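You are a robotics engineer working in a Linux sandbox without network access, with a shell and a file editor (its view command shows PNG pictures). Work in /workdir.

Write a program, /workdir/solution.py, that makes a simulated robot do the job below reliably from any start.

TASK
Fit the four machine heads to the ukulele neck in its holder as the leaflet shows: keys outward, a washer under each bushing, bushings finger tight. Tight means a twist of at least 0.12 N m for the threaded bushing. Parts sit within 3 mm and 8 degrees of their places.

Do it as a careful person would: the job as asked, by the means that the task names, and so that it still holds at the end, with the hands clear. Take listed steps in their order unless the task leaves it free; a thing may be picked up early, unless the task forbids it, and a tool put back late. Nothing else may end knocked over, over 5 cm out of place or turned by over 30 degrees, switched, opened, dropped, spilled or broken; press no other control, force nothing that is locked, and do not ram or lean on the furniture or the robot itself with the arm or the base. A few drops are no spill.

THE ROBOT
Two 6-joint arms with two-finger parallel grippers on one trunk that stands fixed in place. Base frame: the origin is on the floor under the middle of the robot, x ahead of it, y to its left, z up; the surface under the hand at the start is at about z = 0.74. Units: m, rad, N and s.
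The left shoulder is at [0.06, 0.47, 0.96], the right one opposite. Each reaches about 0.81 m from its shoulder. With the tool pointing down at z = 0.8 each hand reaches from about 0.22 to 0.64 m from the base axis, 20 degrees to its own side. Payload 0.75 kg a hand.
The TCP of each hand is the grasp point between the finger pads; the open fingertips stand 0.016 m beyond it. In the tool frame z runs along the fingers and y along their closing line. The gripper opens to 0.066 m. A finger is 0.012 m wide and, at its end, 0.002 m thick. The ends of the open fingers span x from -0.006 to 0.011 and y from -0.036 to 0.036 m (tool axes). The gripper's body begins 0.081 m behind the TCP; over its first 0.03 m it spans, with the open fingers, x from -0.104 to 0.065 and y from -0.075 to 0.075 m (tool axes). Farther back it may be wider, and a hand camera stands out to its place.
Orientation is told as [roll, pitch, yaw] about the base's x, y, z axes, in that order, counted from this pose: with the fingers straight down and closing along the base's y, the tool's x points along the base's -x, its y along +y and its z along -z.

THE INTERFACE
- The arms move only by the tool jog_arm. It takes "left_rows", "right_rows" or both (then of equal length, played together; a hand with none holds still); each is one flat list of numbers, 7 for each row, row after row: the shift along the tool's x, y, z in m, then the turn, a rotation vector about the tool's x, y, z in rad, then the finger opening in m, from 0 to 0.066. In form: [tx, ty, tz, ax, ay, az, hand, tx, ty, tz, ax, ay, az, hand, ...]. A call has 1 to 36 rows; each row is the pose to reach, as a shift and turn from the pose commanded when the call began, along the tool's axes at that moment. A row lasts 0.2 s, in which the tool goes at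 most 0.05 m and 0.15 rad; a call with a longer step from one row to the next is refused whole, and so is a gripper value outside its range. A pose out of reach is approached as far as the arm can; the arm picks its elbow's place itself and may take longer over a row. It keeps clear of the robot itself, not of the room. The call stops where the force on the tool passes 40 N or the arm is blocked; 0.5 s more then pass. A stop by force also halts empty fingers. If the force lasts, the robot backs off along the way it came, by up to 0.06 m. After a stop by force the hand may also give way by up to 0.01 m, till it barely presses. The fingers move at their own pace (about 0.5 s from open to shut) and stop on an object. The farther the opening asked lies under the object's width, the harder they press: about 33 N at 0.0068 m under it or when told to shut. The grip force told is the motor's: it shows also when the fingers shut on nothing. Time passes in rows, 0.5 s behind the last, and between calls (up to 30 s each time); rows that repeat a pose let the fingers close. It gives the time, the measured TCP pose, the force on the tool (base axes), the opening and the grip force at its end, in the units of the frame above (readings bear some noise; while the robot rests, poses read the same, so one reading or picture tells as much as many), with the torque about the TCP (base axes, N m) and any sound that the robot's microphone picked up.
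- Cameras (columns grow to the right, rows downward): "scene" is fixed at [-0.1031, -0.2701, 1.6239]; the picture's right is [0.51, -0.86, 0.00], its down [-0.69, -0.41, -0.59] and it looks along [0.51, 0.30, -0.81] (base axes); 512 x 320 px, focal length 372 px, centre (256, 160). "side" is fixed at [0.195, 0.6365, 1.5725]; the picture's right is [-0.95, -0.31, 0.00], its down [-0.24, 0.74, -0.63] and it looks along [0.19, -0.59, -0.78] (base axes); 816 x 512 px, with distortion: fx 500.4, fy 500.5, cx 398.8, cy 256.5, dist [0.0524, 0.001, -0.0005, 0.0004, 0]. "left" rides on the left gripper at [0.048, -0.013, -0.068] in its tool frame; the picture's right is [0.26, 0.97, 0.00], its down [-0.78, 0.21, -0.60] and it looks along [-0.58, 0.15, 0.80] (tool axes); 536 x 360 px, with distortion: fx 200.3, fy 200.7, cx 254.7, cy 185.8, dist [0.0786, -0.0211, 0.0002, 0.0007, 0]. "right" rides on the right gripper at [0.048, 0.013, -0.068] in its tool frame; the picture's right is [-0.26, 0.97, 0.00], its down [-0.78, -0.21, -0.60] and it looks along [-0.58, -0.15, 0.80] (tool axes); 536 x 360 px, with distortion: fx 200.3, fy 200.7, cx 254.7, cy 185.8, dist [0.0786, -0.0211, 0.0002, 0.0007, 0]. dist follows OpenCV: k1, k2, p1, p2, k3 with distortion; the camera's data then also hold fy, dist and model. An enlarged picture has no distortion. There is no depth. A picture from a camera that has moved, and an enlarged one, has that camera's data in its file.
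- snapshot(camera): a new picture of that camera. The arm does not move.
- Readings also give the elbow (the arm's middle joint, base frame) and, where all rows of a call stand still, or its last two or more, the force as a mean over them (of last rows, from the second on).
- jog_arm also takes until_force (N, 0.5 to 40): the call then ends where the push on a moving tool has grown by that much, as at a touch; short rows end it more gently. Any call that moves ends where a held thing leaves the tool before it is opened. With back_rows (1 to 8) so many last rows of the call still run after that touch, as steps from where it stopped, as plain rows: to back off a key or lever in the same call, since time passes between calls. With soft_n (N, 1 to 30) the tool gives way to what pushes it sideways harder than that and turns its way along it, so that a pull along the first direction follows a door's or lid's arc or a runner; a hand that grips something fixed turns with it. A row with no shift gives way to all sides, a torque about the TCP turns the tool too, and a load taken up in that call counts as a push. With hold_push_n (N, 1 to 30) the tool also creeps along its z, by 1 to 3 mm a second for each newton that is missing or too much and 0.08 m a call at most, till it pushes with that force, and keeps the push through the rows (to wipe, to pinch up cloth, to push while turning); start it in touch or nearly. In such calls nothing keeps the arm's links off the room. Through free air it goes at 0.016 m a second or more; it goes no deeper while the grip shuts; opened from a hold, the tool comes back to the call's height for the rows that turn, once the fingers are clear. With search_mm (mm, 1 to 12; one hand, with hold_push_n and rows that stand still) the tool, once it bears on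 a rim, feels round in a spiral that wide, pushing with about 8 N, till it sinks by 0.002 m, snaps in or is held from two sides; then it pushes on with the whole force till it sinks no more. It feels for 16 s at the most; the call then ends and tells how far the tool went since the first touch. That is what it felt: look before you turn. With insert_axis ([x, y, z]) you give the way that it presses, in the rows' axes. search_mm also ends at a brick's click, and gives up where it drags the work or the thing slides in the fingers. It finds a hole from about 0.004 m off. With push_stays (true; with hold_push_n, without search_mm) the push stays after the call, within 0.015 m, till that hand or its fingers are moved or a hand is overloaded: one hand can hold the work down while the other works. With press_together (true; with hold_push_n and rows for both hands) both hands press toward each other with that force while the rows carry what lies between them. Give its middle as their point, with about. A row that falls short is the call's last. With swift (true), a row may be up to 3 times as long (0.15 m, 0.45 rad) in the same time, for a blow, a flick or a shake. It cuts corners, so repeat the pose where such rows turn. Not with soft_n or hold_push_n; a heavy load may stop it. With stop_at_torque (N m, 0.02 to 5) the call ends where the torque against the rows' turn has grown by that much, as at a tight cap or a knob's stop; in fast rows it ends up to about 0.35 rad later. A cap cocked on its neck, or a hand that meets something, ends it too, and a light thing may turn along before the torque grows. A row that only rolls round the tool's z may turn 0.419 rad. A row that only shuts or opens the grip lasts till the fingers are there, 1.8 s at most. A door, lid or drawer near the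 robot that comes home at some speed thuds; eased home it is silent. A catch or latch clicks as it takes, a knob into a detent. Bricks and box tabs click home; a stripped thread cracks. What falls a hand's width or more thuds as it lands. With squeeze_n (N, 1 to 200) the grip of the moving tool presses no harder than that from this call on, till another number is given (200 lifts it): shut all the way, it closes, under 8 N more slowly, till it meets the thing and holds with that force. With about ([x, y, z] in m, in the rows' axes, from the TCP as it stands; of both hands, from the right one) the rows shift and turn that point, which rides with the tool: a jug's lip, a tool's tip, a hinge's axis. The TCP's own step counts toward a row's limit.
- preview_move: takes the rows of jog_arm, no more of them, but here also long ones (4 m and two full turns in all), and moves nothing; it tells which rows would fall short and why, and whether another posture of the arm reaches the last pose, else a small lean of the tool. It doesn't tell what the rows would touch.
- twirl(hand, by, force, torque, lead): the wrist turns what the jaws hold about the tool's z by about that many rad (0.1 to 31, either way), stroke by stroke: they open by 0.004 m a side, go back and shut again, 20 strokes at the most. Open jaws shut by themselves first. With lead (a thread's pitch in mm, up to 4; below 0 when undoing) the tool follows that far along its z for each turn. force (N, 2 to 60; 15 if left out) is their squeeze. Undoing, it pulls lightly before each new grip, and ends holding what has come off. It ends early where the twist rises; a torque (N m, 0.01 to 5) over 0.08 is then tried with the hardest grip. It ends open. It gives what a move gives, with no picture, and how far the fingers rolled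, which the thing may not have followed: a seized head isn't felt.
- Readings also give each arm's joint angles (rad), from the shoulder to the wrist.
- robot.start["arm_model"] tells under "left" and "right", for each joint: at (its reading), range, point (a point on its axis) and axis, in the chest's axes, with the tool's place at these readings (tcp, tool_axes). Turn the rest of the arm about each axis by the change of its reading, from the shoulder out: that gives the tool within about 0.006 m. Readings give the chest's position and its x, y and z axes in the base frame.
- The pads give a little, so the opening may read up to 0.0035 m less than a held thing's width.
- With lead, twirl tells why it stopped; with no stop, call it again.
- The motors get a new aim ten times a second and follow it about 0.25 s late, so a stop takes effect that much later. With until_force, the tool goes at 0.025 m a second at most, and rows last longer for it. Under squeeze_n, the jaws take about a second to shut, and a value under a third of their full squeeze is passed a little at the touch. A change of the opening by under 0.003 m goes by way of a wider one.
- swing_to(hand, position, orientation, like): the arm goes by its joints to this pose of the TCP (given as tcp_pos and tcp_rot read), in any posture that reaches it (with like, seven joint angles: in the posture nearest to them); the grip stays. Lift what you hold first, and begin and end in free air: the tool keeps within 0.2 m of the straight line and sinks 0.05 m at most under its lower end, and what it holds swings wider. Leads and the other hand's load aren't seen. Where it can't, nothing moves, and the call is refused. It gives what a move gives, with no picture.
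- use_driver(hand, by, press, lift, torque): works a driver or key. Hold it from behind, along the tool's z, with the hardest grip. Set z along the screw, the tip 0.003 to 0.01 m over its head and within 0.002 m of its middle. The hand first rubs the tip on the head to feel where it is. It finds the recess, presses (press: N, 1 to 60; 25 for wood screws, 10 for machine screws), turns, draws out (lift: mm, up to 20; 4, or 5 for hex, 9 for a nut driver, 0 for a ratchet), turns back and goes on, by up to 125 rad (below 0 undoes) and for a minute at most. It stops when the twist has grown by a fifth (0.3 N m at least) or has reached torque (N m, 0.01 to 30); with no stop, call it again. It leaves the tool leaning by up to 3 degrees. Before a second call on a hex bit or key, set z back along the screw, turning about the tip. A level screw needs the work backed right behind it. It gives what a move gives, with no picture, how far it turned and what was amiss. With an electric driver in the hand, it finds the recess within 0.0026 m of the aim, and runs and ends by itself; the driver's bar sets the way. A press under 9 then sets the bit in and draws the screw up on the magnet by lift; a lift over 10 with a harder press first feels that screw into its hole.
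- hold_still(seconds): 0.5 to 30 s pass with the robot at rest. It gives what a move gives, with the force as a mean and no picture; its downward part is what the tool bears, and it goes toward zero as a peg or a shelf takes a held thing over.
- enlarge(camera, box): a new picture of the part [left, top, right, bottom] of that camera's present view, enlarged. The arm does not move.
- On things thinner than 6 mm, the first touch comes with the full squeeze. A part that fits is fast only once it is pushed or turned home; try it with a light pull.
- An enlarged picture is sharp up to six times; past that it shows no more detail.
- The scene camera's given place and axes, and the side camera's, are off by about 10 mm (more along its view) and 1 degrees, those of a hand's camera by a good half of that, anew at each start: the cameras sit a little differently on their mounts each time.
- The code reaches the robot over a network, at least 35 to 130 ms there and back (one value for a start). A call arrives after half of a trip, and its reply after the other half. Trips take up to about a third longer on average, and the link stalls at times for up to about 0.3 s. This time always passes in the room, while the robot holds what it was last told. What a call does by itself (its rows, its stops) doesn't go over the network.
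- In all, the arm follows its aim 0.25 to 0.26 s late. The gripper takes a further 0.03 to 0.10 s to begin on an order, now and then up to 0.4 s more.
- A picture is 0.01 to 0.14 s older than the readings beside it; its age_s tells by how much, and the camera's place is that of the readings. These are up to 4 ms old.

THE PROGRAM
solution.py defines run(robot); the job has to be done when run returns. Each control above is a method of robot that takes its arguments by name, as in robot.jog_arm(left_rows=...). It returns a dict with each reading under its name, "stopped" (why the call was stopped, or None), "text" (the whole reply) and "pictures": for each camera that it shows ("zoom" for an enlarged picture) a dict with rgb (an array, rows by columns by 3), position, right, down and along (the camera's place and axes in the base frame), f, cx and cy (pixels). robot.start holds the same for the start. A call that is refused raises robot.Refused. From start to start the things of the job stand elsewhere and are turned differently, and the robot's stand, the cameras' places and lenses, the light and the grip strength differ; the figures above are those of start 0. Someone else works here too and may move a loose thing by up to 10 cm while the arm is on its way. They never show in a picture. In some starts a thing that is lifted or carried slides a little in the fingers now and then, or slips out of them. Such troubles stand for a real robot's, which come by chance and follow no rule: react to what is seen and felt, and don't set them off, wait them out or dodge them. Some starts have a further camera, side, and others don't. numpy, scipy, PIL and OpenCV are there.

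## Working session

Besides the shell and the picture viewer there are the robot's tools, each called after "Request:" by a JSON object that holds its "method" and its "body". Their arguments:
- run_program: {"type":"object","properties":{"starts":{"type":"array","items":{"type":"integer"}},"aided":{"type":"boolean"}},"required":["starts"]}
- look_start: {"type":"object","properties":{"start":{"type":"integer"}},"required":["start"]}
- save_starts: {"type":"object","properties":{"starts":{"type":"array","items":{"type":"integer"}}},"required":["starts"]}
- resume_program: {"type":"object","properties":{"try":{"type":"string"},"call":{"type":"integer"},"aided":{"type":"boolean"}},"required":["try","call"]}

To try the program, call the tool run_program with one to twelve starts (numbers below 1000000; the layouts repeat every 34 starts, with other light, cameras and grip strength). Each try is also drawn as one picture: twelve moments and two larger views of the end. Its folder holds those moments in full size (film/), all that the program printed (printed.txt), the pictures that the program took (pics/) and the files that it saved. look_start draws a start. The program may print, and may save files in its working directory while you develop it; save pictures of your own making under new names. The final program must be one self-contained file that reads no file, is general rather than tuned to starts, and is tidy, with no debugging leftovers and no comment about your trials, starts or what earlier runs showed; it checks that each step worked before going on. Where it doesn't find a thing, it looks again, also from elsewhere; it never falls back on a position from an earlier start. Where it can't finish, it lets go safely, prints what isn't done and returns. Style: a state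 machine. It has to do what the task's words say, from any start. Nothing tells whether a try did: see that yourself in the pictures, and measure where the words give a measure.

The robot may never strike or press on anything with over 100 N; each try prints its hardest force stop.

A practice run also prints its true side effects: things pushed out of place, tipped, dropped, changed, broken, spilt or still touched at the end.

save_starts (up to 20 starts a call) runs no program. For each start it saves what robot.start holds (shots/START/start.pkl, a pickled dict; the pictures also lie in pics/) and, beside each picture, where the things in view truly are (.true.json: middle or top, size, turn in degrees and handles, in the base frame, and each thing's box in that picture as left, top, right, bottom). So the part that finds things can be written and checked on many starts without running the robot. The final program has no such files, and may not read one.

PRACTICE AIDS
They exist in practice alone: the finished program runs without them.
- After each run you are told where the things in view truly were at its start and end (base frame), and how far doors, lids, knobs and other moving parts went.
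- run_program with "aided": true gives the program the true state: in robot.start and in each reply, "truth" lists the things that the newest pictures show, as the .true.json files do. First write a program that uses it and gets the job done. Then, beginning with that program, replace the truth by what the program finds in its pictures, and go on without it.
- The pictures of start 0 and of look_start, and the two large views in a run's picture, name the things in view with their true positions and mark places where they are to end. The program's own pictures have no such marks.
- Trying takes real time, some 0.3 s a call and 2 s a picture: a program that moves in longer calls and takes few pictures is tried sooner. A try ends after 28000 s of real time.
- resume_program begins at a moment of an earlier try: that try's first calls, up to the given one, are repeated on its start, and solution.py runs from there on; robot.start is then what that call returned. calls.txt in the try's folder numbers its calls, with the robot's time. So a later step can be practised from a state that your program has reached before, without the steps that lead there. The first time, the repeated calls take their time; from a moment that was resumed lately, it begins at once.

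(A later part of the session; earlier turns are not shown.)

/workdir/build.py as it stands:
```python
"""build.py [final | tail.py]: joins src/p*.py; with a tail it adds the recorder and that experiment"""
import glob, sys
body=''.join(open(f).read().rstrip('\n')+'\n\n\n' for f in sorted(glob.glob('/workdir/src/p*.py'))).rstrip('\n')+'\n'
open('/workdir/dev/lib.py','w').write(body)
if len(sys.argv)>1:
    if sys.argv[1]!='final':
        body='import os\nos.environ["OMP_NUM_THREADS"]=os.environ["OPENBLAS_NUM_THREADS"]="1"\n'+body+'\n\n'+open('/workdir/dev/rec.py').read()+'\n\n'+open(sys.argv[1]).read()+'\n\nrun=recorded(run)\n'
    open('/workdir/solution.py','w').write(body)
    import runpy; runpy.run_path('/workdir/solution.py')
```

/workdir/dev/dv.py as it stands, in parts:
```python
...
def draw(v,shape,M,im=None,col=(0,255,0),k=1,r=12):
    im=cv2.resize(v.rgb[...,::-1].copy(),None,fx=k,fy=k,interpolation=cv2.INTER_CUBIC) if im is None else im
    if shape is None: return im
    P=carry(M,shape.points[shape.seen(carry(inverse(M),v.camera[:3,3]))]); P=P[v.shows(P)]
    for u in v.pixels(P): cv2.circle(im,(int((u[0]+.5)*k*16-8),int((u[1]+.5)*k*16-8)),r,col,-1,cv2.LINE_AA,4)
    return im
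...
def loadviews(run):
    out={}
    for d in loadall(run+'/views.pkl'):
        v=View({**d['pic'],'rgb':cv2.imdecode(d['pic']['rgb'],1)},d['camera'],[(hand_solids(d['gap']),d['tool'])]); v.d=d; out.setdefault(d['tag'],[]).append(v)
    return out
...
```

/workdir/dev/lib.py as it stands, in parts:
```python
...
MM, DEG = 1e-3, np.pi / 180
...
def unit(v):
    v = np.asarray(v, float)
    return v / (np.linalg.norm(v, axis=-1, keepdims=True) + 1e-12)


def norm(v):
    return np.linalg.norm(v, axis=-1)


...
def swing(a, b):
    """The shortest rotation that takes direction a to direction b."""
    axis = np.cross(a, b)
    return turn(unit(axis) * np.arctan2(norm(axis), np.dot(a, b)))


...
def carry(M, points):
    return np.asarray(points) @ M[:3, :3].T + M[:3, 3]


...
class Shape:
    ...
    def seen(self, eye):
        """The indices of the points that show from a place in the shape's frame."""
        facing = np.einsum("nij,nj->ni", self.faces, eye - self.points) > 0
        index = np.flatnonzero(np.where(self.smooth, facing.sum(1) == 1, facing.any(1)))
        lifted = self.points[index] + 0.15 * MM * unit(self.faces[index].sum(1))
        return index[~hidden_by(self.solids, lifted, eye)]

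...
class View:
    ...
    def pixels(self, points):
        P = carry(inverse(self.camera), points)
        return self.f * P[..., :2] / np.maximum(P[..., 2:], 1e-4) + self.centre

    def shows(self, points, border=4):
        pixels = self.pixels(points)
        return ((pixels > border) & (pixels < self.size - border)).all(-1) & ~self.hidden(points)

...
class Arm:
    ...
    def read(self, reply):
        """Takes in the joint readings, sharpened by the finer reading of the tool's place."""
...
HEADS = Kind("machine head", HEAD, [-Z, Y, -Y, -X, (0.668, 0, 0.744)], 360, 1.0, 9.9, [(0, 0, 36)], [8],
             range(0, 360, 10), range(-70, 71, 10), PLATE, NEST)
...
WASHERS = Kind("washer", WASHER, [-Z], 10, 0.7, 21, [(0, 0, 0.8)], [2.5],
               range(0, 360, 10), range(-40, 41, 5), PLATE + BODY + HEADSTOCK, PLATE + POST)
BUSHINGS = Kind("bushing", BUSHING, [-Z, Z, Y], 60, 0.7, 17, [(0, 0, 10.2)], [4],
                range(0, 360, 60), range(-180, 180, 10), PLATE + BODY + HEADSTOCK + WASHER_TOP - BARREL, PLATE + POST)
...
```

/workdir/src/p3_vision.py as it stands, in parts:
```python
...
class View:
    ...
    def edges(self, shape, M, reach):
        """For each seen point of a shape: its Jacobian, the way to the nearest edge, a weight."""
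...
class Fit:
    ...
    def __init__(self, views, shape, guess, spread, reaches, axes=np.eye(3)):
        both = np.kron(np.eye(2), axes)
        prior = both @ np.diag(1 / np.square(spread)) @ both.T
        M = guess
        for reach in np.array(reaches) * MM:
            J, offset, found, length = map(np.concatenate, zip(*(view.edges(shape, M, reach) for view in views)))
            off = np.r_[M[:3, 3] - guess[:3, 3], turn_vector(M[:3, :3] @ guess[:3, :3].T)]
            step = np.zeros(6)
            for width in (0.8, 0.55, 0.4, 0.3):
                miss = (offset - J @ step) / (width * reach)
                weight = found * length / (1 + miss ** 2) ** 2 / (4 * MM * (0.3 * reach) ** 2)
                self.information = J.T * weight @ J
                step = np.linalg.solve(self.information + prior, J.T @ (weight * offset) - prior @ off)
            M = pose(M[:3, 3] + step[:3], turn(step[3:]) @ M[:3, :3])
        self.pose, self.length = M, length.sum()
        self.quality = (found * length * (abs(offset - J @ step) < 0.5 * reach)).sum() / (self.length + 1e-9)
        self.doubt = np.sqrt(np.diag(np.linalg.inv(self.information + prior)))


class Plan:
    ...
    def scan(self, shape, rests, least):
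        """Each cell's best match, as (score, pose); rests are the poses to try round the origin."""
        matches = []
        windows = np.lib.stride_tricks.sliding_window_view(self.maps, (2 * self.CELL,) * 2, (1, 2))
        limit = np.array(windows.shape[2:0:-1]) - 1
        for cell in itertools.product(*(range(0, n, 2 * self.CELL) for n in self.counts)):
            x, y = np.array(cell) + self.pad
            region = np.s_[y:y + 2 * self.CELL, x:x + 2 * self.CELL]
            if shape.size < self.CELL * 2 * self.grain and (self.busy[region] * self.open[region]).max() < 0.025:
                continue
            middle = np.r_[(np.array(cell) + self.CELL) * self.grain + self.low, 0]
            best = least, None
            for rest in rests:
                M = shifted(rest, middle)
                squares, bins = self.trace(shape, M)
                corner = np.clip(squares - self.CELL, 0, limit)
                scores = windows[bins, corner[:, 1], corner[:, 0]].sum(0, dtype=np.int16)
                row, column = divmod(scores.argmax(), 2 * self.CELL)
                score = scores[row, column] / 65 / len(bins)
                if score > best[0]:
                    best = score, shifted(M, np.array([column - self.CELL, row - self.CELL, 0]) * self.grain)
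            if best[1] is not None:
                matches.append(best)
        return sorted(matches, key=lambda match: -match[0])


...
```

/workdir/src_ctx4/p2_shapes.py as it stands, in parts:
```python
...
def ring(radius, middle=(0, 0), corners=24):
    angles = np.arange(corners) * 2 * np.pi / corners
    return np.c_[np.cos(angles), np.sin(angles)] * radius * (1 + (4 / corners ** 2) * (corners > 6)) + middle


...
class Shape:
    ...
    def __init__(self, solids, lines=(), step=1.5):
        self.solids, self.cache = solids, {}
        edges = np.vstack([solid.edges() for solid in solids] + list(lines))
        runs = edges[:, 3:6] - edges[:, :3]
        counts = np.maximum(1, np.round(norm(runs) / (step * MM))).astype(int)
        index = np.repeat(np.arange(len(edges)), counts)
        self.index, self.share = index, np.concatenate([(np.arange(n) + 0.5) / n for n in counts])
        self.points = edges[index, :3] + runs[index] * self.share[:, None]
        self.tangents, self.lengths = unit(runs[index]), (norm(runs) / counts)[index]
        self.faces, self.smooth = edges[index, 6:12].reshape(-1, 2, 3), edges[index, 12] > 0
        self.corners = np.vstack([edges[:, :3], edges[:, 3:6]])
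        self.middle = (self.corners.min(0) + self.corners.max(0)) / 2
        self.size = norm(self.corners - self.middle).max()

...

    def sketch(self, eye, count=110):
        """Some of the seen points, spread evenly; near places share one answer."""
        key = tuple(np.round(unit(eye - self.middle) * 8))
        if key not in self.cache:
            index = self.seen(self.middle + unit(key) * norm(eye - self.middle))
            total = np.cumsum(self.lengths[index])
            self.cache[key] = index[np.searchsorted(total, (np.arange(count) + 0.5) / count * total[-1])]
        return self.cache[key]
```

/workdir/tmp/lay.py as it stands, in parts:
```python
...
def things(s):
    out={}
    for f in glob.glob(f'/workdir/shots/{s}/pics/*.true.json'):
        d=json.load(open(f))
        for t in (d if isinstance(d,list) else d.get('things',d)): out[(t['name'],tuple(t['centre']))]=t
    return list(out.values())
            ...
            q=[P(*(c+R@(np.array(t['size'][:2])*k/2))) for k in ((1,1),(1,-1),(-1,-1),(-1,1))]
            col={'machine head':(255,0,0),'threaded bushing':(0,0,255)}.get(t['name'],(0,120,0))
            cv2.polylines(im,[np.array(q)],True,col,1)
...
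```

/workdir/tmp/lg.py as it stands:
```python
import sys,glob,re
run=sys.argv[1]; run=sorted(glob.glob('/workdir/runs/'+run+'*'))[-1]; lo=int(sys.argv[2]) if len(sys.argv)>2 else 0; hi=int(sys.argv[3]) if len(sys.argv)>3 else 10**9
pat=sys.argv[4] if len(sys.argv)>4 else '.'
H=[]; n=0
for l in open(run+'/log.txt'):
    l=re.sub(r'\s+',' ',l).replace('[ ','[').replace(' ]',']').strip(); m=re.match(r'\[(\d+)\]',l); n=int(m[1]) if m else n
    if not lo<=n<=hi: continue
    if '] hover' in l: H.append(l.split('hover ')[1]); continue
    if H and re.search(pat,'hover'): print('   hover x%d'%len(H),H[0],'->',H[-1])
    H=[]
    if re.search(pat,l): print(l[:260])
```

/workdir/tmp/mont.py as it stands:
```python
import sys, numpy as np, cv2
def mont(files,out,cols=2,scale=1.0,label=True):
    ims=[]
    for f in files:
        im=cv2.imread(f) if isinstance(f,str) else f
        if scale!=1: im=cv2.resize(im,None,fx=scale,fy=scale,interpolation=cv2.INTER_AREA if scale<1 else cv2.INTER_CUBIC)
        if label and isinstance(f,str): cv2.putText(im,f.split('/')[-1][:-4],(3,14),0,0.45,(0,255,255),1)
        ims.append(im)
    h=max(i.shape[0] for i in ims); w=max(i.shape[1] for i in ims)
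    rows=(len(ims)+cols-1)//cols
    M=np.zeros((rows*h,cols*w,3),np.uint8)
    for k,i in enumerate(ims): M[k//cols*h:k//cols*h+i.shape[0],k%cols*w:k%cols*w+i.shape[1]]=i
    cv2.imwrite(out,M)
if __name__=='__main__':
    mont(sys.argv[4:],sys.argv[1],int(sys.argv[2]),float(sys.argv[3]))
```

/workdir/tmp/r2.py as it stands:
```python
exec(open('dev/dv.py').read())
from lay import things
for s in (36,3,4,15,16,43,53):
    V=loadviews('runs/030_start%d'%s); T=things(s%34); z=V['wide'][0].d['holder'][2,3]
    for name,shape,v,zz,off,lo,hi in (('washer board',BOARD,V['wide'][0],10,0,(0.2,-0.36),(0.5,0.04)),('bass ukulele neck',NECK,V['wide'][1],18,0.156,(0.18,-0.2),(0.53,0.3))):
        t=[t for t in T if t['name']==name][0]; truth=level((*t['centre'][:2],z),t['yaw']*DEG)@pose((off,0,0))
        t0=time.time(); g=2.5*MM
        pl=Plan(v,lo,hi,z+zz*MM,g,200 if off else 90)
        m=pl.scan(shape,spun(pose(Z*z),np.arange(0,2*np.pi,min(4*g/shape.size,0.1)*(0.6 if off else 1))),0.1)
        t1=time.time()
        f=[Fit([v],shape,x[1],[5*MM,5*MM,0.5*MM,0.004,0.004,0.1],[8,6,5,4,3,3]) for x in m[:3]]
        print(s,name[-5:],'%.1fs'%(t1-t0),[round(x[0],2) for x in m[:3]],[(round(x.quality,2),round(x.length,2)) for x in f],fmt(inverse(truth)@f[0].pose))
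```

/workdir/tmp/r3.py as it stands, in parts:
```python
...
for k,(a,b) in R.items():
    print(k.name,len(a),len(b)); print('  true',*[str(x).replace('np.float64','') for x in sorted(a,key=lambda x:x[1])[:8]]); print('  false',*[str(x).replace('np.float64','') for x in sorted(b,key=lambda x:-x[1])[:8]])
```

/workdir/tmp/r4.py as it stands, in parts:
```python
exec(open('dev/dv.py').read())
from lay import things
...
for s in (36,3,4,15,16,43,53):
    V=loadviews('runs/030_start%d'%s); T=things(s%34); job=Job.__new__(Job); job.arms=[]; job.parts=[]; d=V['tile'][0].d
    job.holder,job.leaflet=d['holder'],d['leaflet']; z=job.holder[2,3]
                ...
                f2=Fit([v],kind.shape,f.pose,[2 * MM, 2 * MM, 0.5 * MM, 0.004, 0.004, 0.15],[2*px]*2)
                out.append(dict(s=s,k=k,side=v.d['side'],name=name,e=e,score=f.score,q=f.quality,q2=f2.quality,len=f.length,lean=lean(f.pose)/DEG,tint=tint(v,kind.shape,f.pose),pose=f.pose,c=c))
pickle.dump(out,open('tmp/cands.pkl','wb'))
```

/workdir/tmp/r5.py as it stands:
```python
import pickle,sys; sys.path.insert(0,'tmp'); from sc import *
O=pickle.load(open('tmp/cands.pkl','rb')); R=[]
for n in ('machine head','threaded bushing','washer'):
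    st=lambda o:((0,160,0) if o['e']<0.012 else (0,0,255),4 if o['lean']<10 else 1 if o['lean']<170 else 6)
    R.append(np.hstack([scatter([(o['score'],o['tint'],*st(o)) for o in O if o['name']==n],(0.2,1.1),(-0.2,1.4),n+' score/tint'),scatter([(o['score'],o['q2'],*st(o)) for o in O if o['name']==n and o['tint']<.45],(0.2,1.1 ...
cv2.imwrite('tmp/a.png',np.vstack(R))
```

View /workdir/tmp/a.png

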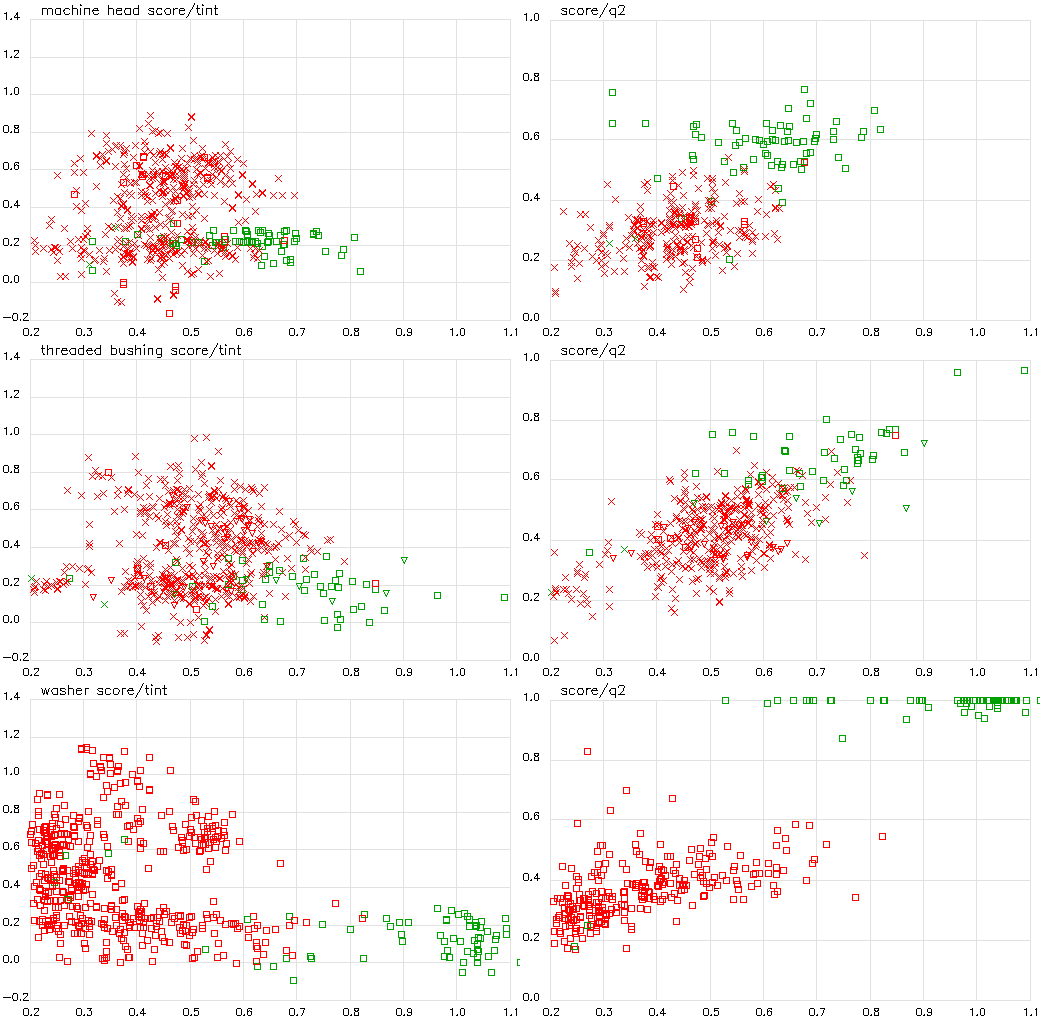

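```bash
cd /workdir && cat > tmp/r6.py <<'E'
exec(open('dev/dv.py').read())
from lay import things
NAME={'machine head':HEADS,'threaded bushing':BUSHINGS,'washer':WASHERS}
O=pickle.load(open('tmp/cands.pkl','rb')); TH={'machine head':0.42,'threaded bushing':0.5,'washer':0.75}; ims=[]
for s in (36,3,4,15,16,43,53):
    V=loadviews('runs/030_start%d'%s); T=things(s%34); seen={}
    for k,v in enumerate(V['tile']):
        acc=[]
        for o in sorted([o for o in O if o['s']==s and o['k']==k and o['tint']<0.4 and o['q2']>TH[o['name']]],key=lambda o:-(o['q2']-0.3)*o['len']):
            sh=NAME[o['name']].shape; P=carry(o['pose'],sh.points)
            if v.shows(P).mean()<0.8: continue
            px=v.pixels(P)
            if any(np.mean(norm(px[:,None]-a[None]).min(1)<6)>0.25 for a in acc): continue
            acc.append(px)
            if o['e']<0.014:
                t=min((t for t in T if t['name']==o['name']),key=lambda t:norm(o['c'][:2]-t['centre'][:2])); seen.setdefault((t['name'][-4:],tuple(t['centre'][:2]),t['tilt']),[]).append((round(o['q2'],2),round(o['lean'])))
            else:
                im=draw(v,sh,o['pose'],k=3,r=14); c=(px.mean(0)*3).astype(int); im=np.pad(im,((120,120),(120,120),(0,0)))[c[1]:c[1]+240,c[0]:c[0]+240].copy()
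                cv2.putText(im,'%d %s %.2f %.2f'%(s,o['name'][-4:],o['score'],o['q2']),(2,12),0,.45,(0,255,255)); ims.append(im)
    print(s,len(seen),[(k[0],k[2],[(float(a),b) for a,b in x]) for k,x in seen.items() if k[0]!='sher'])
print(len(ims)); mont(ims[:48],'tmp/a.png',8)
E
python3 tmp/r6.py
```

```text
36 12 [('head', 0, [(0.7, 0)]), ('hing', 0, [(0.67, 0)]), ('hing', 0, [(0.6, 0), (0.58, 0)]), ('head', 0, [(0.67, 0)]), ('head', 0, [(0.55, 0), (0.51, 0)]), ('hing', 0, [(0.69, 0)]), ('hing', 0, [(0.8, 0), (0.74, 0)]), ('head', 0, [(0.61, 0)])]
3 11 [('head', 0, [(0.59, 0), (0.6, 0)]), ('head', 0, [(0.53, 0), (0.59, 0)]), ('hing', 0, [(0.96, 0)]), ('head', 0, [(0.5, 0), (0.65, 0)]), ('hing', 0, [(0.61, 0), (0.96, 0), (0.7, 0)]), ('head', 0, [(0.59, 0), (0.52, 0)]), ('hing', 0, [(0.75, 0), (0.69, 0)])]
4 11 [('head', 0, [(0.63, 0)]), ('head', 0, [(0.6, 0)]), ('hing', 0, [(0.77, 0)]), ('hing', 180, [(0.54, 180)]), ('hing', 0, [(0.6, 0), (0.58, 0)]), ('head', 0, [(0.51, 0), (0.63, 0)]), ('head', 0, [(0.61, 0), (0.65, 0)])]
15 12 [('hing', 0, [(0.67, 0)]), ('head', 0, [(0.63, 0)]), ('hing', 180, [(0.72, 180)]), ('hing', 0, [(0.63, 0)]), ('head', 0, [(0.7, 0)]), ('head', 0, [(0.66, 0), (0.77, 0)]), ('head', 0, [(0.55, 0), (0.65, 0)]), ('hing', 0, [(0.74, 0), (0.68, 0)])]
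16 12 [('hing', 0, [(0.63, 0), (0.73, 0), (0.67, 0)]), ('hing', 0, [(0.66, 0)]), ('head', 0, [(0.63, 0)]), ('hing', 0, [(0.75, 0), (0.59, 0)]), ('head', 0, [(0.52, 0)]), ('hing', 0, [(0.75, 0)]), ('head', 0, [(0.55, 0)]), ('head', 0, [(0.64, 0)])]
43 11 [('head', 0, [(0.61, 0)]), ('head', 0, [(0.59, 0)]), ('hing', 0, [(0.7, 0)]), ('hing', 0, [(0.66, 0), (0.69, 0), (0.57, 0)]), ('head', 0, [(0.52, 0)]), ('hing', 0, [(0.77, 0), (0.76, 0)]), ('head', 0, [(0.72, 0)])]
53 12 [('head', 0, [(0.53, 0), (0.54, 0)]), ('hing', 0, [(0.74, 0), (0.63, 0)]), ('head', 0, [(0.62, 0), (0.6, 0)]), ('head', 0, [(0.49, 0)]), ('hing', 0, [(0.62, 0), (0.62, 0)]), ('hing', 0, [(0.61, 0)]), ('hing', 0, [(0.6, 0)]), ('head', 0, [(0.44, 0)])]
66
```

View /workdir/tmp/a.png

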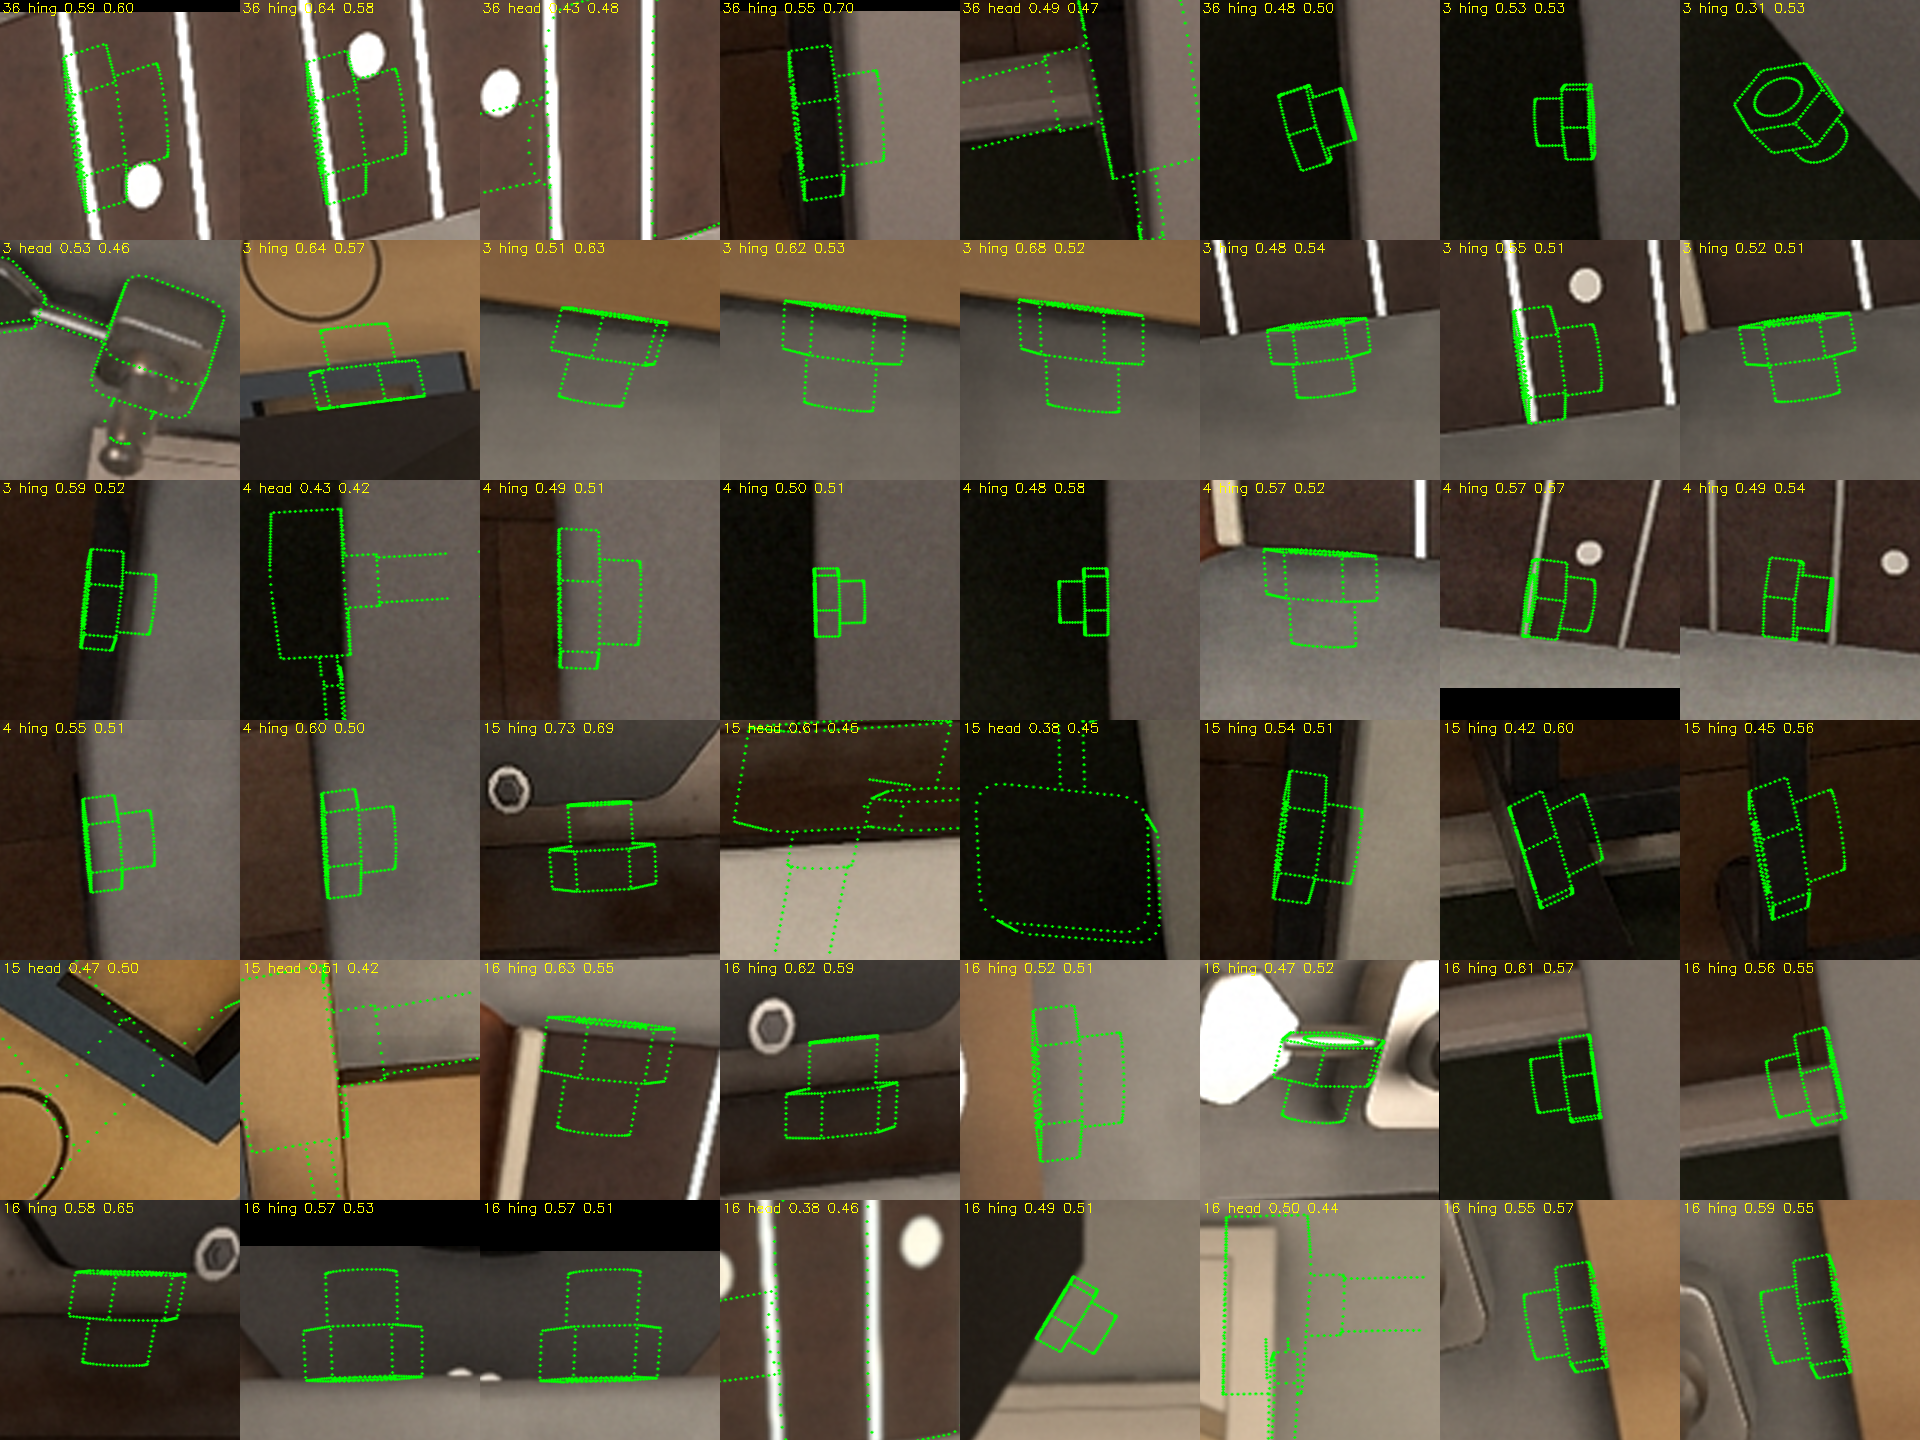

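```bash
cd /workdir && python3 - <<'E'
import re
p='src/p2_shapes.py'; s=open(p).read()
old=s[s.index("    def sketch("):]
new='''    def sketch(self, eye, count=110):
        """Some of the seen points, spread evenly over the picture; near places share one answer."""
        key = tuple(np.round(unit(eye - self.middle) * 8))
        if key not in self.cache:
            index = self.seen(self.middle + unit(key) * norm(eye - self.middle))
            flat = (self.points[index] @ swing(Z, unit(key)))[:, :2]
            index = index[np.sort(np.unique(np.round(flat / self.step), axis=0, return_index=True)[1])]
            self.cache[key] = index[np.linspace(0, len(index) - 1, min(count, len(index))).astype(int)]
        return self.cache[key]
'''
s=s.replace(old,new).replace("self.solids, self.cache = solids, {}","self.solids, self.step, self.cache = solids, step * MM, {}").replace("norm(runs) / (step * MM)","norm(runs) / self.step")
s=s.replace("        self.index, self.share = index, np.concatenate([(np.arange(n) + 0.5) / n for n in counts])\n        self.points = edges[index, :3] + runs[index] * self.share[:, None]","        share = np.concatenate([(np.arange(n) + 0.5) / n for n in counts])\n        self.points = edges[index, :3] + runs[index] * share[:, None]")
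open(p,'w').write(s)
p='src/p3_vision.py'; s=open(p).read()
s=s.replace('''        self.quality = (found * length * (abs(offset - J @ step) < 0.5 * reach)).sum() / (self.length + 1e-9)
''','''        matched = found * length * (abs(offset - J @ step) < 0.5 * reach)
        self.quality = matched.sum() / (self.length + 1e-9)
        # The quality among the edges of the direction that matches worst.
        shares = (J[:, :3] @ views[0].camera[:3, :2] @ ring(1, corners=16)[:8].T) ** 4
        self.weakest = (matched @ shares / (length @ shares + 1e-9)).min()
''')
s=s.replace('''                scores = windows[bins, corner[:, 1], corner[:, 0]].sum(0, dtype=np.int16)
                row, column = divmod(scores.argmax(), 2 * self.CELL)
                score = scores[row, column] / 65 / len(bins)
''','''                # The edges along the main direction and those across it have to match both.
                waves = np.exp(0.25j * np.pi * bins)
                along = (waves * waves.sum().conj()).real > 0
                scores = np.minimum(*(windows[bins[group], corner[group, 1], corner[group, 0]].sum(0, dtype=np.int16)
                                      / np.float32(65 * group.sum() + 1) for group in (along, ~along)))
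                row, column = divmod(scores.argmax(), 2 * self.CELL)
                score = float(scores[row, column])
''')
open(p,'w').write(s)
E
sed -i 's/q2=f2.quality,/q2=(f2.quality+f2.weakest)\/2,weak=f2.weakest,/' tmp/r4.py; time python3 tmp/r4.py >/dev/null; python3 tmp/r5.py; cp tmp/a.png tmp/b.png; sed -i "s/TH={.*}; ims/TH={'machine head':0.38,'threaded bushing':0.45,'washer':0.7}; ims/" tmp/r6.py;  python3 tmp/r6.py; python3 tmp/r2.py | sed 's/np.float64//g'
```

```text
36 12 [('head', 0, [(0.63, 0)]), ('hing', 0, [(0.63, 0)]), ('hing', 0, [(0.54, 0), (0.66, 0)]), ('head', 0, [(0.65, 0)]), ('head', 0, [(0.51, 0), (0.48, 0)]), ('hing', 0, [(0.65, 0)]), ('hing', 0, [(0.8, 0), (0.71, 0)]), ('head', 0, [(0.58, 0)])]
3 12 [('head', 0, [(0.54, 0), (0.57, 0)]), ('head', 0, [(0.49, 0), (0.53, 0)]), ('hing', 90, [(0.48, 90)]), ('hing', 0, [(0.92, 0)]), ('head', 0, [(0.47, 0), (0.62, 0)]), ('hing', 0, [(0.96, 0), (0.64, 0)]), ('head', 0, [(0.53, 0), (0.47, 0)]), ('hing', 0, [(0.67, 0), (0.66, 0)])]
4 12 [('head', 0, [(0.62, 0)]), ('hing', 0, [(0.66, 0), (0.72, 0)]), ('hing', 0, [(0.5, 0)]), ('head', 0, [(0.54, 0)]), ('hing', 0, [(0.56, 0), (0.54, 0)]), ('hing', 180, [(0.45, 180)]), ('head', 0, [(0.46, 0), (0.59, 0)]), ('head', 0, [(0.54, 0), (0.62, 0)])]
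15 12 [('hing', 0, [(0.61, 0)]), ('head', 0, [(0.58, 0)]), ('hing', 180, [(0.67, 180)]), ('hing', 0, [(0.63, 0)]), ('head', 0, [(0.68, 0)]), ('head', 0, [(0.62, 0), (0.71, 0)]), ('head', 0, [(0.54, 0), (0.64, 0)]), ('hing', 0, [(0.68, 0), (0.63, 0)])]
16 12 [('hing', 0, [(0.63, 0), (0.69, 0), (0.61, 0)]), ('hing', 0, [(0.65, 0)]), ('head', 0, [(0.59, 0)]), ('hing', 0, [(0.72, 0), (0.54, 0)]), ('head', 0, [(0.47, 0)]), ('hing', 0, [(0.68, 0)]), ('head', 0, [(0.54, 0)]), ('head', 0, [(0.61, 0)])]
43 12 [('head', 0, [(0.58, 0)]), ('head', 0, [(0.53, 0)]), ('hing', 0, [(0.62, 0)]), ('hing', 0, [(0.64, 0), (0.61, 0), (0.47, 0)]), ('head', 0, [(0.55, 0)]), ('hing', 0, [(0.7, 0), (0.74, 0)]), ('head', 0, [(0.7, 0)]), ('hing', 0, [(0.62, 0)])]
53 11 [('head', 0, [(0.5, 0), (0.5, 0)]), ('hing', 0, [(0.71, 0), (0.59, 0)]), ('head', 0, [(0.6, 0), (0.56, 0)]), ('head', 0, [(0.45, 0)]), ('hing', 0, [(0.53, 0), (0.58, 0)]), ('hing', 0, [(0.55, 0)]), ('hing', 0, [(0.51, 0)])]
12
36 board 0.3s [0.39, 0.33, 0.28] [((0.69), (1.08)), ((0.26), (1.25)), ((0.38), (0.78))] [-0.86 -6.5  -0.54] mm [ 0.02  0.05 -0.2 ] deg
36  neck 1.3s [0.52, 0.48, 0.33] [((0.92), (2.2)), ((0.39), (2.12)), ((0.26), (2.07))] [-2.97 -5.22  0.04] mm [ 0.09  0.11 -0.37] deg
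3 board 0.2s [0.41, 0.38, 0.31] [((0.39), (1.19)), ((0.52), (1.22)), ((0.26), (1.24))] [39.95 -1.46 -0.54] mm [-0.05  0.   -0.88] deg
3  neck 0.7s [0.85, 0.57, 0.39] [((0.96), (2.63)), ((0.67), (2.6)), ((0.44), (2.45))] [ 4.63  1.84 -0.03] mm [-0.11 -0.06 -0.63] deg
4 board 0.1s [0.37, 0.29, 0.27] [((0.55), (1.22)), ((0.37), (1.21)), ((0.26), (1.05))] [ 1.17 -2.15 -0.18] mm [  -0.01    0.04 -179.53] deg
4  neck 0.7s [0.82, 0.7, 0.69] [((0.88), (2.69)), ((0.88), (2.69)), ((0.61), (2.68))] [-0.21 -3.92 -0.36] mm [ 0.36 -0.14  0.84] deg
15 board 0.1s [0.35, 0.33, 0.32] [((0.3), (1.24)), ((0.64), (1.24)), ((0.29), (1.21))] [182.87  -5.36  -0.25] mm [ -0.11  -0.18 -91.2 ] deg
15  neck 0.7s [0.79, 0.7, 0.36] [((0.88), (2.54)), ((0.87), (2.54)), ((0.37), (2.26))] [ 1.8   5.07 -1.04] mm [-0.59 -0.02 -1.21] deg
16 board 0.1s [0.44, 0.36, 0.35] [((0.65), (1.21)), ((0.31), (1.25)), ((0.34), (1.22))] [-5.44  4.84  0.07] mm [0.41 0.24 0.93] deg
16  neck 0.7s [0.41, 0.38, 0.32] [((0.78), (1.85)), ((0.39), (1.42)), ((0.39), (1.55))] [-7.15 -0.75  0.04] mm [ 0.09 -0.25  0.51] deg
43 board 0.1s [0.34, 0.31, 0.29] [((0.54), (1.24)), ((0.36), (1.24)), ((0.29), (1.2))] [-5.79  5.43 -0.21] mm [  -0.08   -0.59 -179.27] deg
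43  neck 0.7s [0.71, 0.46, 0.41] [((0.61), (2.35)), ((0.37), (2.6)), ((0.42), (1.9))] [-8.08  3.3   0.52] mm [0.07 0.01 0.8 ] deg
53 board 0.1s [0.4, 0.29, 0.28] [((0.55), (1.19)), ((0.21), (1.22)), ((0.38), (0.87))] [ 2.74 -1.22 -0.41] mm [  0.1    0.03 179.77] deg
53  neck 0.7s [0.59, 0.47, 0.45] [((0.79), (2.38)), ((0.42), (2.28)), ((0.27), (2.56))] [-1.65 -1.84 -0.15] mm [ 0.31  0.28 -0.33] deg
real	4m19.668s
user	4m17.079s
sys	0m2.418s
```

View /workdir/tmp/b.png

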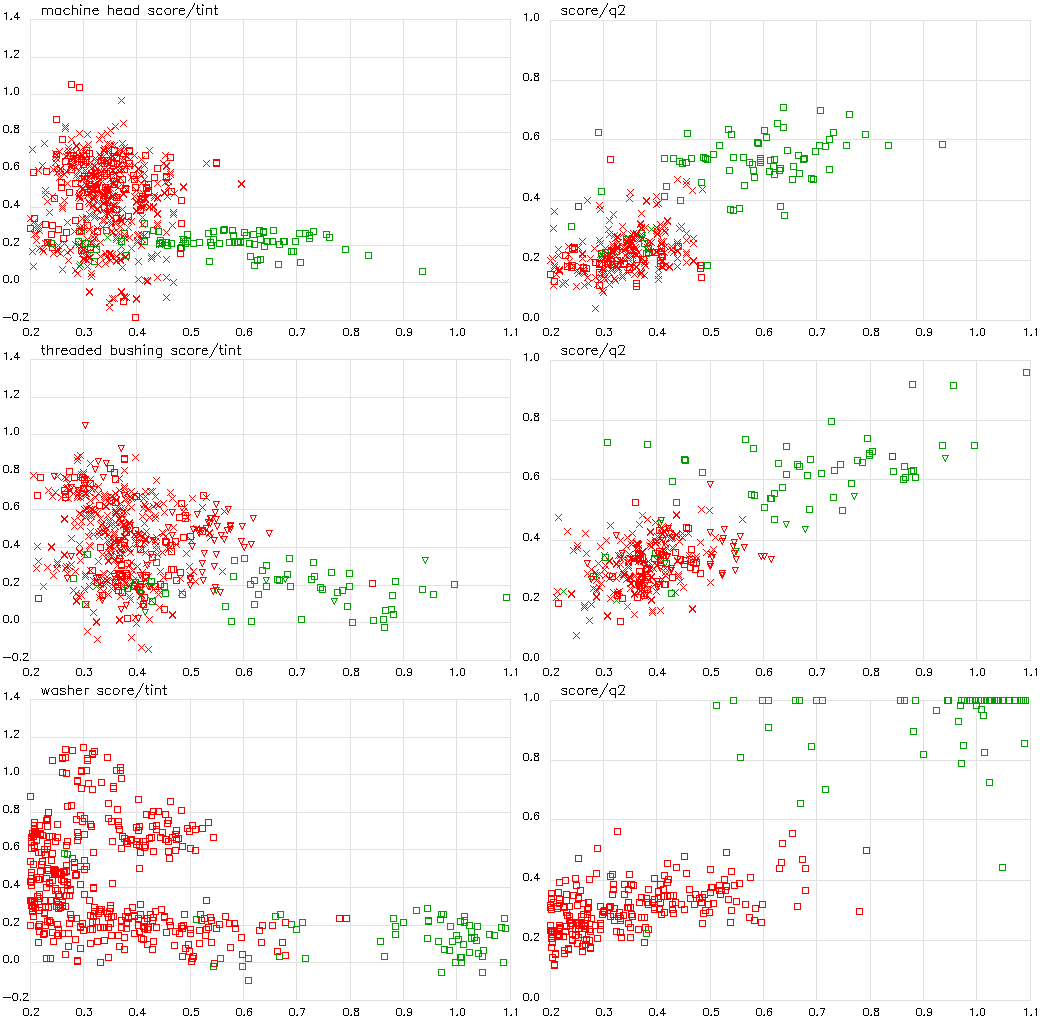

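```bash
cd /workdir && ls runs | tail -45 | tr '\n' ' '; python3 tmp/lg.py 025 0 9999 'STROKE|HEX|stopp' | tail -22 | cut -c1-200; cat dev/e11.py | head -30; python3 tmp/lg.py 026 0 9999 'STROKE|HEX|stopp' | tail -22 | cut -c1-200; python3 tmp/lg.py 024 0 9999 | tail -32 | cut -c1-200
```

```text
021_start0 022_start0 023_start0 024_start0 025_start0 026_start0 027_start10 027_start12 027_start15 027_start16 027_start2 027_start3 027_start4 027_start41 027_start42 027_start47 027_start5 027_start52 028_start0 028_start12 028_start15 028_start16 028_start2 028_start3 028_start4 028_start41 028_start42 028_start47 028_start5 028_start52 029_start15 029_start16 029_start2 029_start3 029_start4 029_start40 029_start43 029_start53 030_start15 030_start16 030_start3 030_start36 030_start4 030_start43 030_start53 exec(open('/workdir/dev/ex2.py').read())
def run(robot):
    arms=[Arm(robot,s) for s in('left','right')]
    for a in arms: park(a)
    for name in ('scene','side'):
        if name not in robot.start['pictures']: continue
        p=robot.start['pictures'][name]; v=View(p,camera_pose(p)); size=v.size.astype(float)
        def shot(pts):
            px=np.clip(v.pixels(pts),0,size); half=size/2*np.clip((np.ptp(px,axis=0)/size).max(),1/6,1); mid=np.clip((px.min(0)+px.max(0))/2,half,size-half)
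            robot.enlarge(camera=name,box=[int(round(u)) for u in (*(mid-half),*(mid+half))])
        shot(at(box(180,800,-400,450),740)); shot(np.vstack([at(box(500,900,-200,550),z) for z in (740,1010)]))
        for x in (180,380,580):
            for y in (-400,-200,0,200): shot(np.vstack([at(box(x-15,x+215,y-15,y+215),z) for z in (740,790)]))
[77] STROKE 28 start [-0.78 -0.38 0.23] end [0.74 0.42 0.6] yaw -29.7 gap 16.4 0.04 [-9.7, -12.7, 2.0] 16.2
[79] STROKE 29 start [0.19 -0.24 0.55] end [0.76 -0.06 -0.03] yaw -29.9 gap 16.4 0.04 [-8.5, -12.6, 3.1] 13.0
[81] STROKE 30 start [-0.53 0.94 -0.68] end [0.73 -0.27 -0.59] yaw -30.0 gap 16.4 0.03 [-9.3, -13.5, 1.6] 12.2
[83] HEX 0.74 [-0.13 -0.46 -0.62] above seat 0.80 yaw 29.8
[86] STROKE 31 start [-0.11 -0.11 -0.61] end [0.36 -0.21 -0.29] yaw -29.9 gap 16.4 0.03 [-7.3, -10.2, 2.3] 12.9
[88] STROKE 32 start [0.71 0.21 -0.37] end [0.91 -0.32 -0.23] yaw -29.9 gap 16.4 0.04 [-8.1, -12.9, 0.7] 12.8
[90] STROKE 33 start [-0.43 0.29 -0.05] end [0.31 -0.04 -0.18] yaw -30.1 gap 16.4 0.02 [-9.8, -13.2, 2.5] 16.3
[92] HEX 0.69 [-0.16 -0.27 -0.46] above seat 0.35 yaw 29.8
[93] STROKE 34 start [0.27 0.33 0.59] end [0.22 -0.64 0.24] yaw -29.8 gap 16.4 0.04 [-8.2, -11.8, 0.4] 12.6
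[95] STROKE 35 start [-0.38 -0.76 0.19] end [-0.58 -0.32 0.27] yaw -29.7 gap 16.4 0.09 [-11.1, -14.7, 3.1] 12.9
[97] STROKE 36 start [0.23 -0.22 -0.4] end [0.29 -0.04 0.3] yaw -28.6 gap 17.2 0.24 [-8.8, -13.2, 2.4] 14.8
[99] HEX 0.72 [-0.2 -0.16 -0.56] above seat -0.22 yaw -24.7
[101] STROKE 37 start [0.7 -0.45 -0.09] end [2.01 0.3 0.71] yaw -30.7 gap 16.8 -0.07 [-8.7, -12.8, 1.9] 14.8
[103] STROKE 38 start [1.05 0.26 -0.44] end [0.66 -0.36 0.81] yaw -30.8 gap 17.2 -0.04 [-8.3, -11.0, 0.0] 15.5
[107] STROKE 39 start [0.82 -0.08 0.21] end [1.43 -0.13 0.84] yaw -30.6 gap 17.2 -0.02 [-8.1, -10.9, -0.1] 14.8
[109] HEX 0.72 [-0.08 -0.16 -0.03] above seat -0.24 yaw 22.6
[110] STROKE 40 start [0.77 0.65 -0.41] end [0.13 -0.2 0.78] yaw -30.2 gap 17.5 0.0 [-9.3, -13.8, 2.1] 12.3
[112] STROKE 41 start [0.92 -0.57 0.28] end [0.13 -0.18 0.78] yaw -30.3 gap 17.5 0.0 [-10.0, -13.1, 3.1] 12.4
[116] STROKE 42 start [0.34 0.38 -0.32] end [2.19 -0.04 0.88] yaw -30.7 gap 17.2 -0.06 [-9.2, -13.4, 2.5] 16.1
[118] HEX 0.67 [0.08 -0.39 0.23] above seat -0.02 yaw 20.3
[119] STROKE 43 start [0.92 0.19 0.15] end [-0.12 -0.52 0.74] yaw -29.9 gap 17.5 0.01 [-9.3, -12.3, 2.3] 13.4
[121] STROKE 44 start [-0.17 0.24 -0.14] end [0.75 -0.14 0.54] yaw -30.4 gap 17.9 -0.13 [-4.1, -5.8, 4.8] 13.0
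   hover x6 [-0.37 1.31 1.43] -> [-0.59 -0.56 -0.13]
[19] inhand 0.81 0.016 [-0.03 -0. -0.01] mm [0.04 0.04 -0.09] deg
[19] neck 0.71 0.29 [0.25 0.55 -0.28] mm [0.03 -0.26 0.3] deg
[19] post 0.48 0.16 [-0.09 -0.03 0.04] mm [-0.03 -0.05 0.86] deg
   hover x13 [-0.51 -0.56 0.01] -> [0.41 0.68 0.27]
[31] sunk [1.63 2.5 25.53]
[34] inhand 0.76 0.016 [0. -0.19 0.18] mm [-0.25 -0.09 0.22] deg
[34] neck 0.64 0.29 [0.58 0.62 -0.18] mm [-0.08 0.17 0.37] deg
[34] post 0.46 0.17 [-0.1 0.39 0.03] mm [0.02 -0.05 -0.63] deg
   hover x3 [-1.52 -0.02 -0.42] -> [-0.72 -0.46 1.27]
[38] inhand 0.79 0.016 [0.01 0.01 -0.07] mm [-0.11 0.14 -0.11] deg
[38] neck 0.68 0.29 [0.5 0.56 -0.18] mm [-0.14 -0.08 0.26] deg
[38] post 0.53 0.16 [-0.17 -0.06 0.02] mm [0.04 0.01 0.78] deg
   hover x15 [-0.66 -1.21 1.09] -> [0.35 -0.15 0.32]
[52] sunk [1.75 1.54 25.55]
[55] inhand 0.79 0.016 [-0. -0.14 0.13] mm [-0.16 -0.01 0.11] deg
[55] neck 0.64 0.3 [0.6 0.21 0.34] mm [-0.64 0.11 0.28] deg
[55] post 0.51 0.16 [-0.5 -0.5 0.02] mm [0.07 0.04 1.05] deg
   hover x8 [-0.87 -2.01 0.17] -> [0.79 0.5 0.15]
[64] inhand 0.75 0.016 [-0.03 0.26 -0.23] mm [0.29 0.15 -0.14] deg
[64] neck 0.65 0.3 [0.21 0.34 -0.07] mm [-0.29 0.02 0.34] deg
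[64] post 0.61 0.15 [0.56 0.23 -0.04] mm [-0.13 -0.02 -0.95] deg
   hover x8 [2.09 1.08 0.44] -> [-0.28 -0.58 -0.99]
[71] sunk [0.39 1.22 20.78]
[72] down [0.57 1.3 17.28] [-0.2, -1.9, 3.9]
[73] down [0.59 1.6 14.09] [0.1, 0.4, 4.4]
[74] down [0.47 1.58 10.69] [-0.2, -0.8, 4.4]
[75] down [0.53 1.62 6.78] [2.1, 0.2, 2.2]
[76] down [0.64 1.4 5.86] [4.9, 5.5, 10.5]
[79] free 0.8246419887775535 [-0.9 -0.09 6.08] mm [0.06 0.16 -0.05] deg
[79] CHECKPOINT b1 436
[79] end; real 75 cpu 3
```

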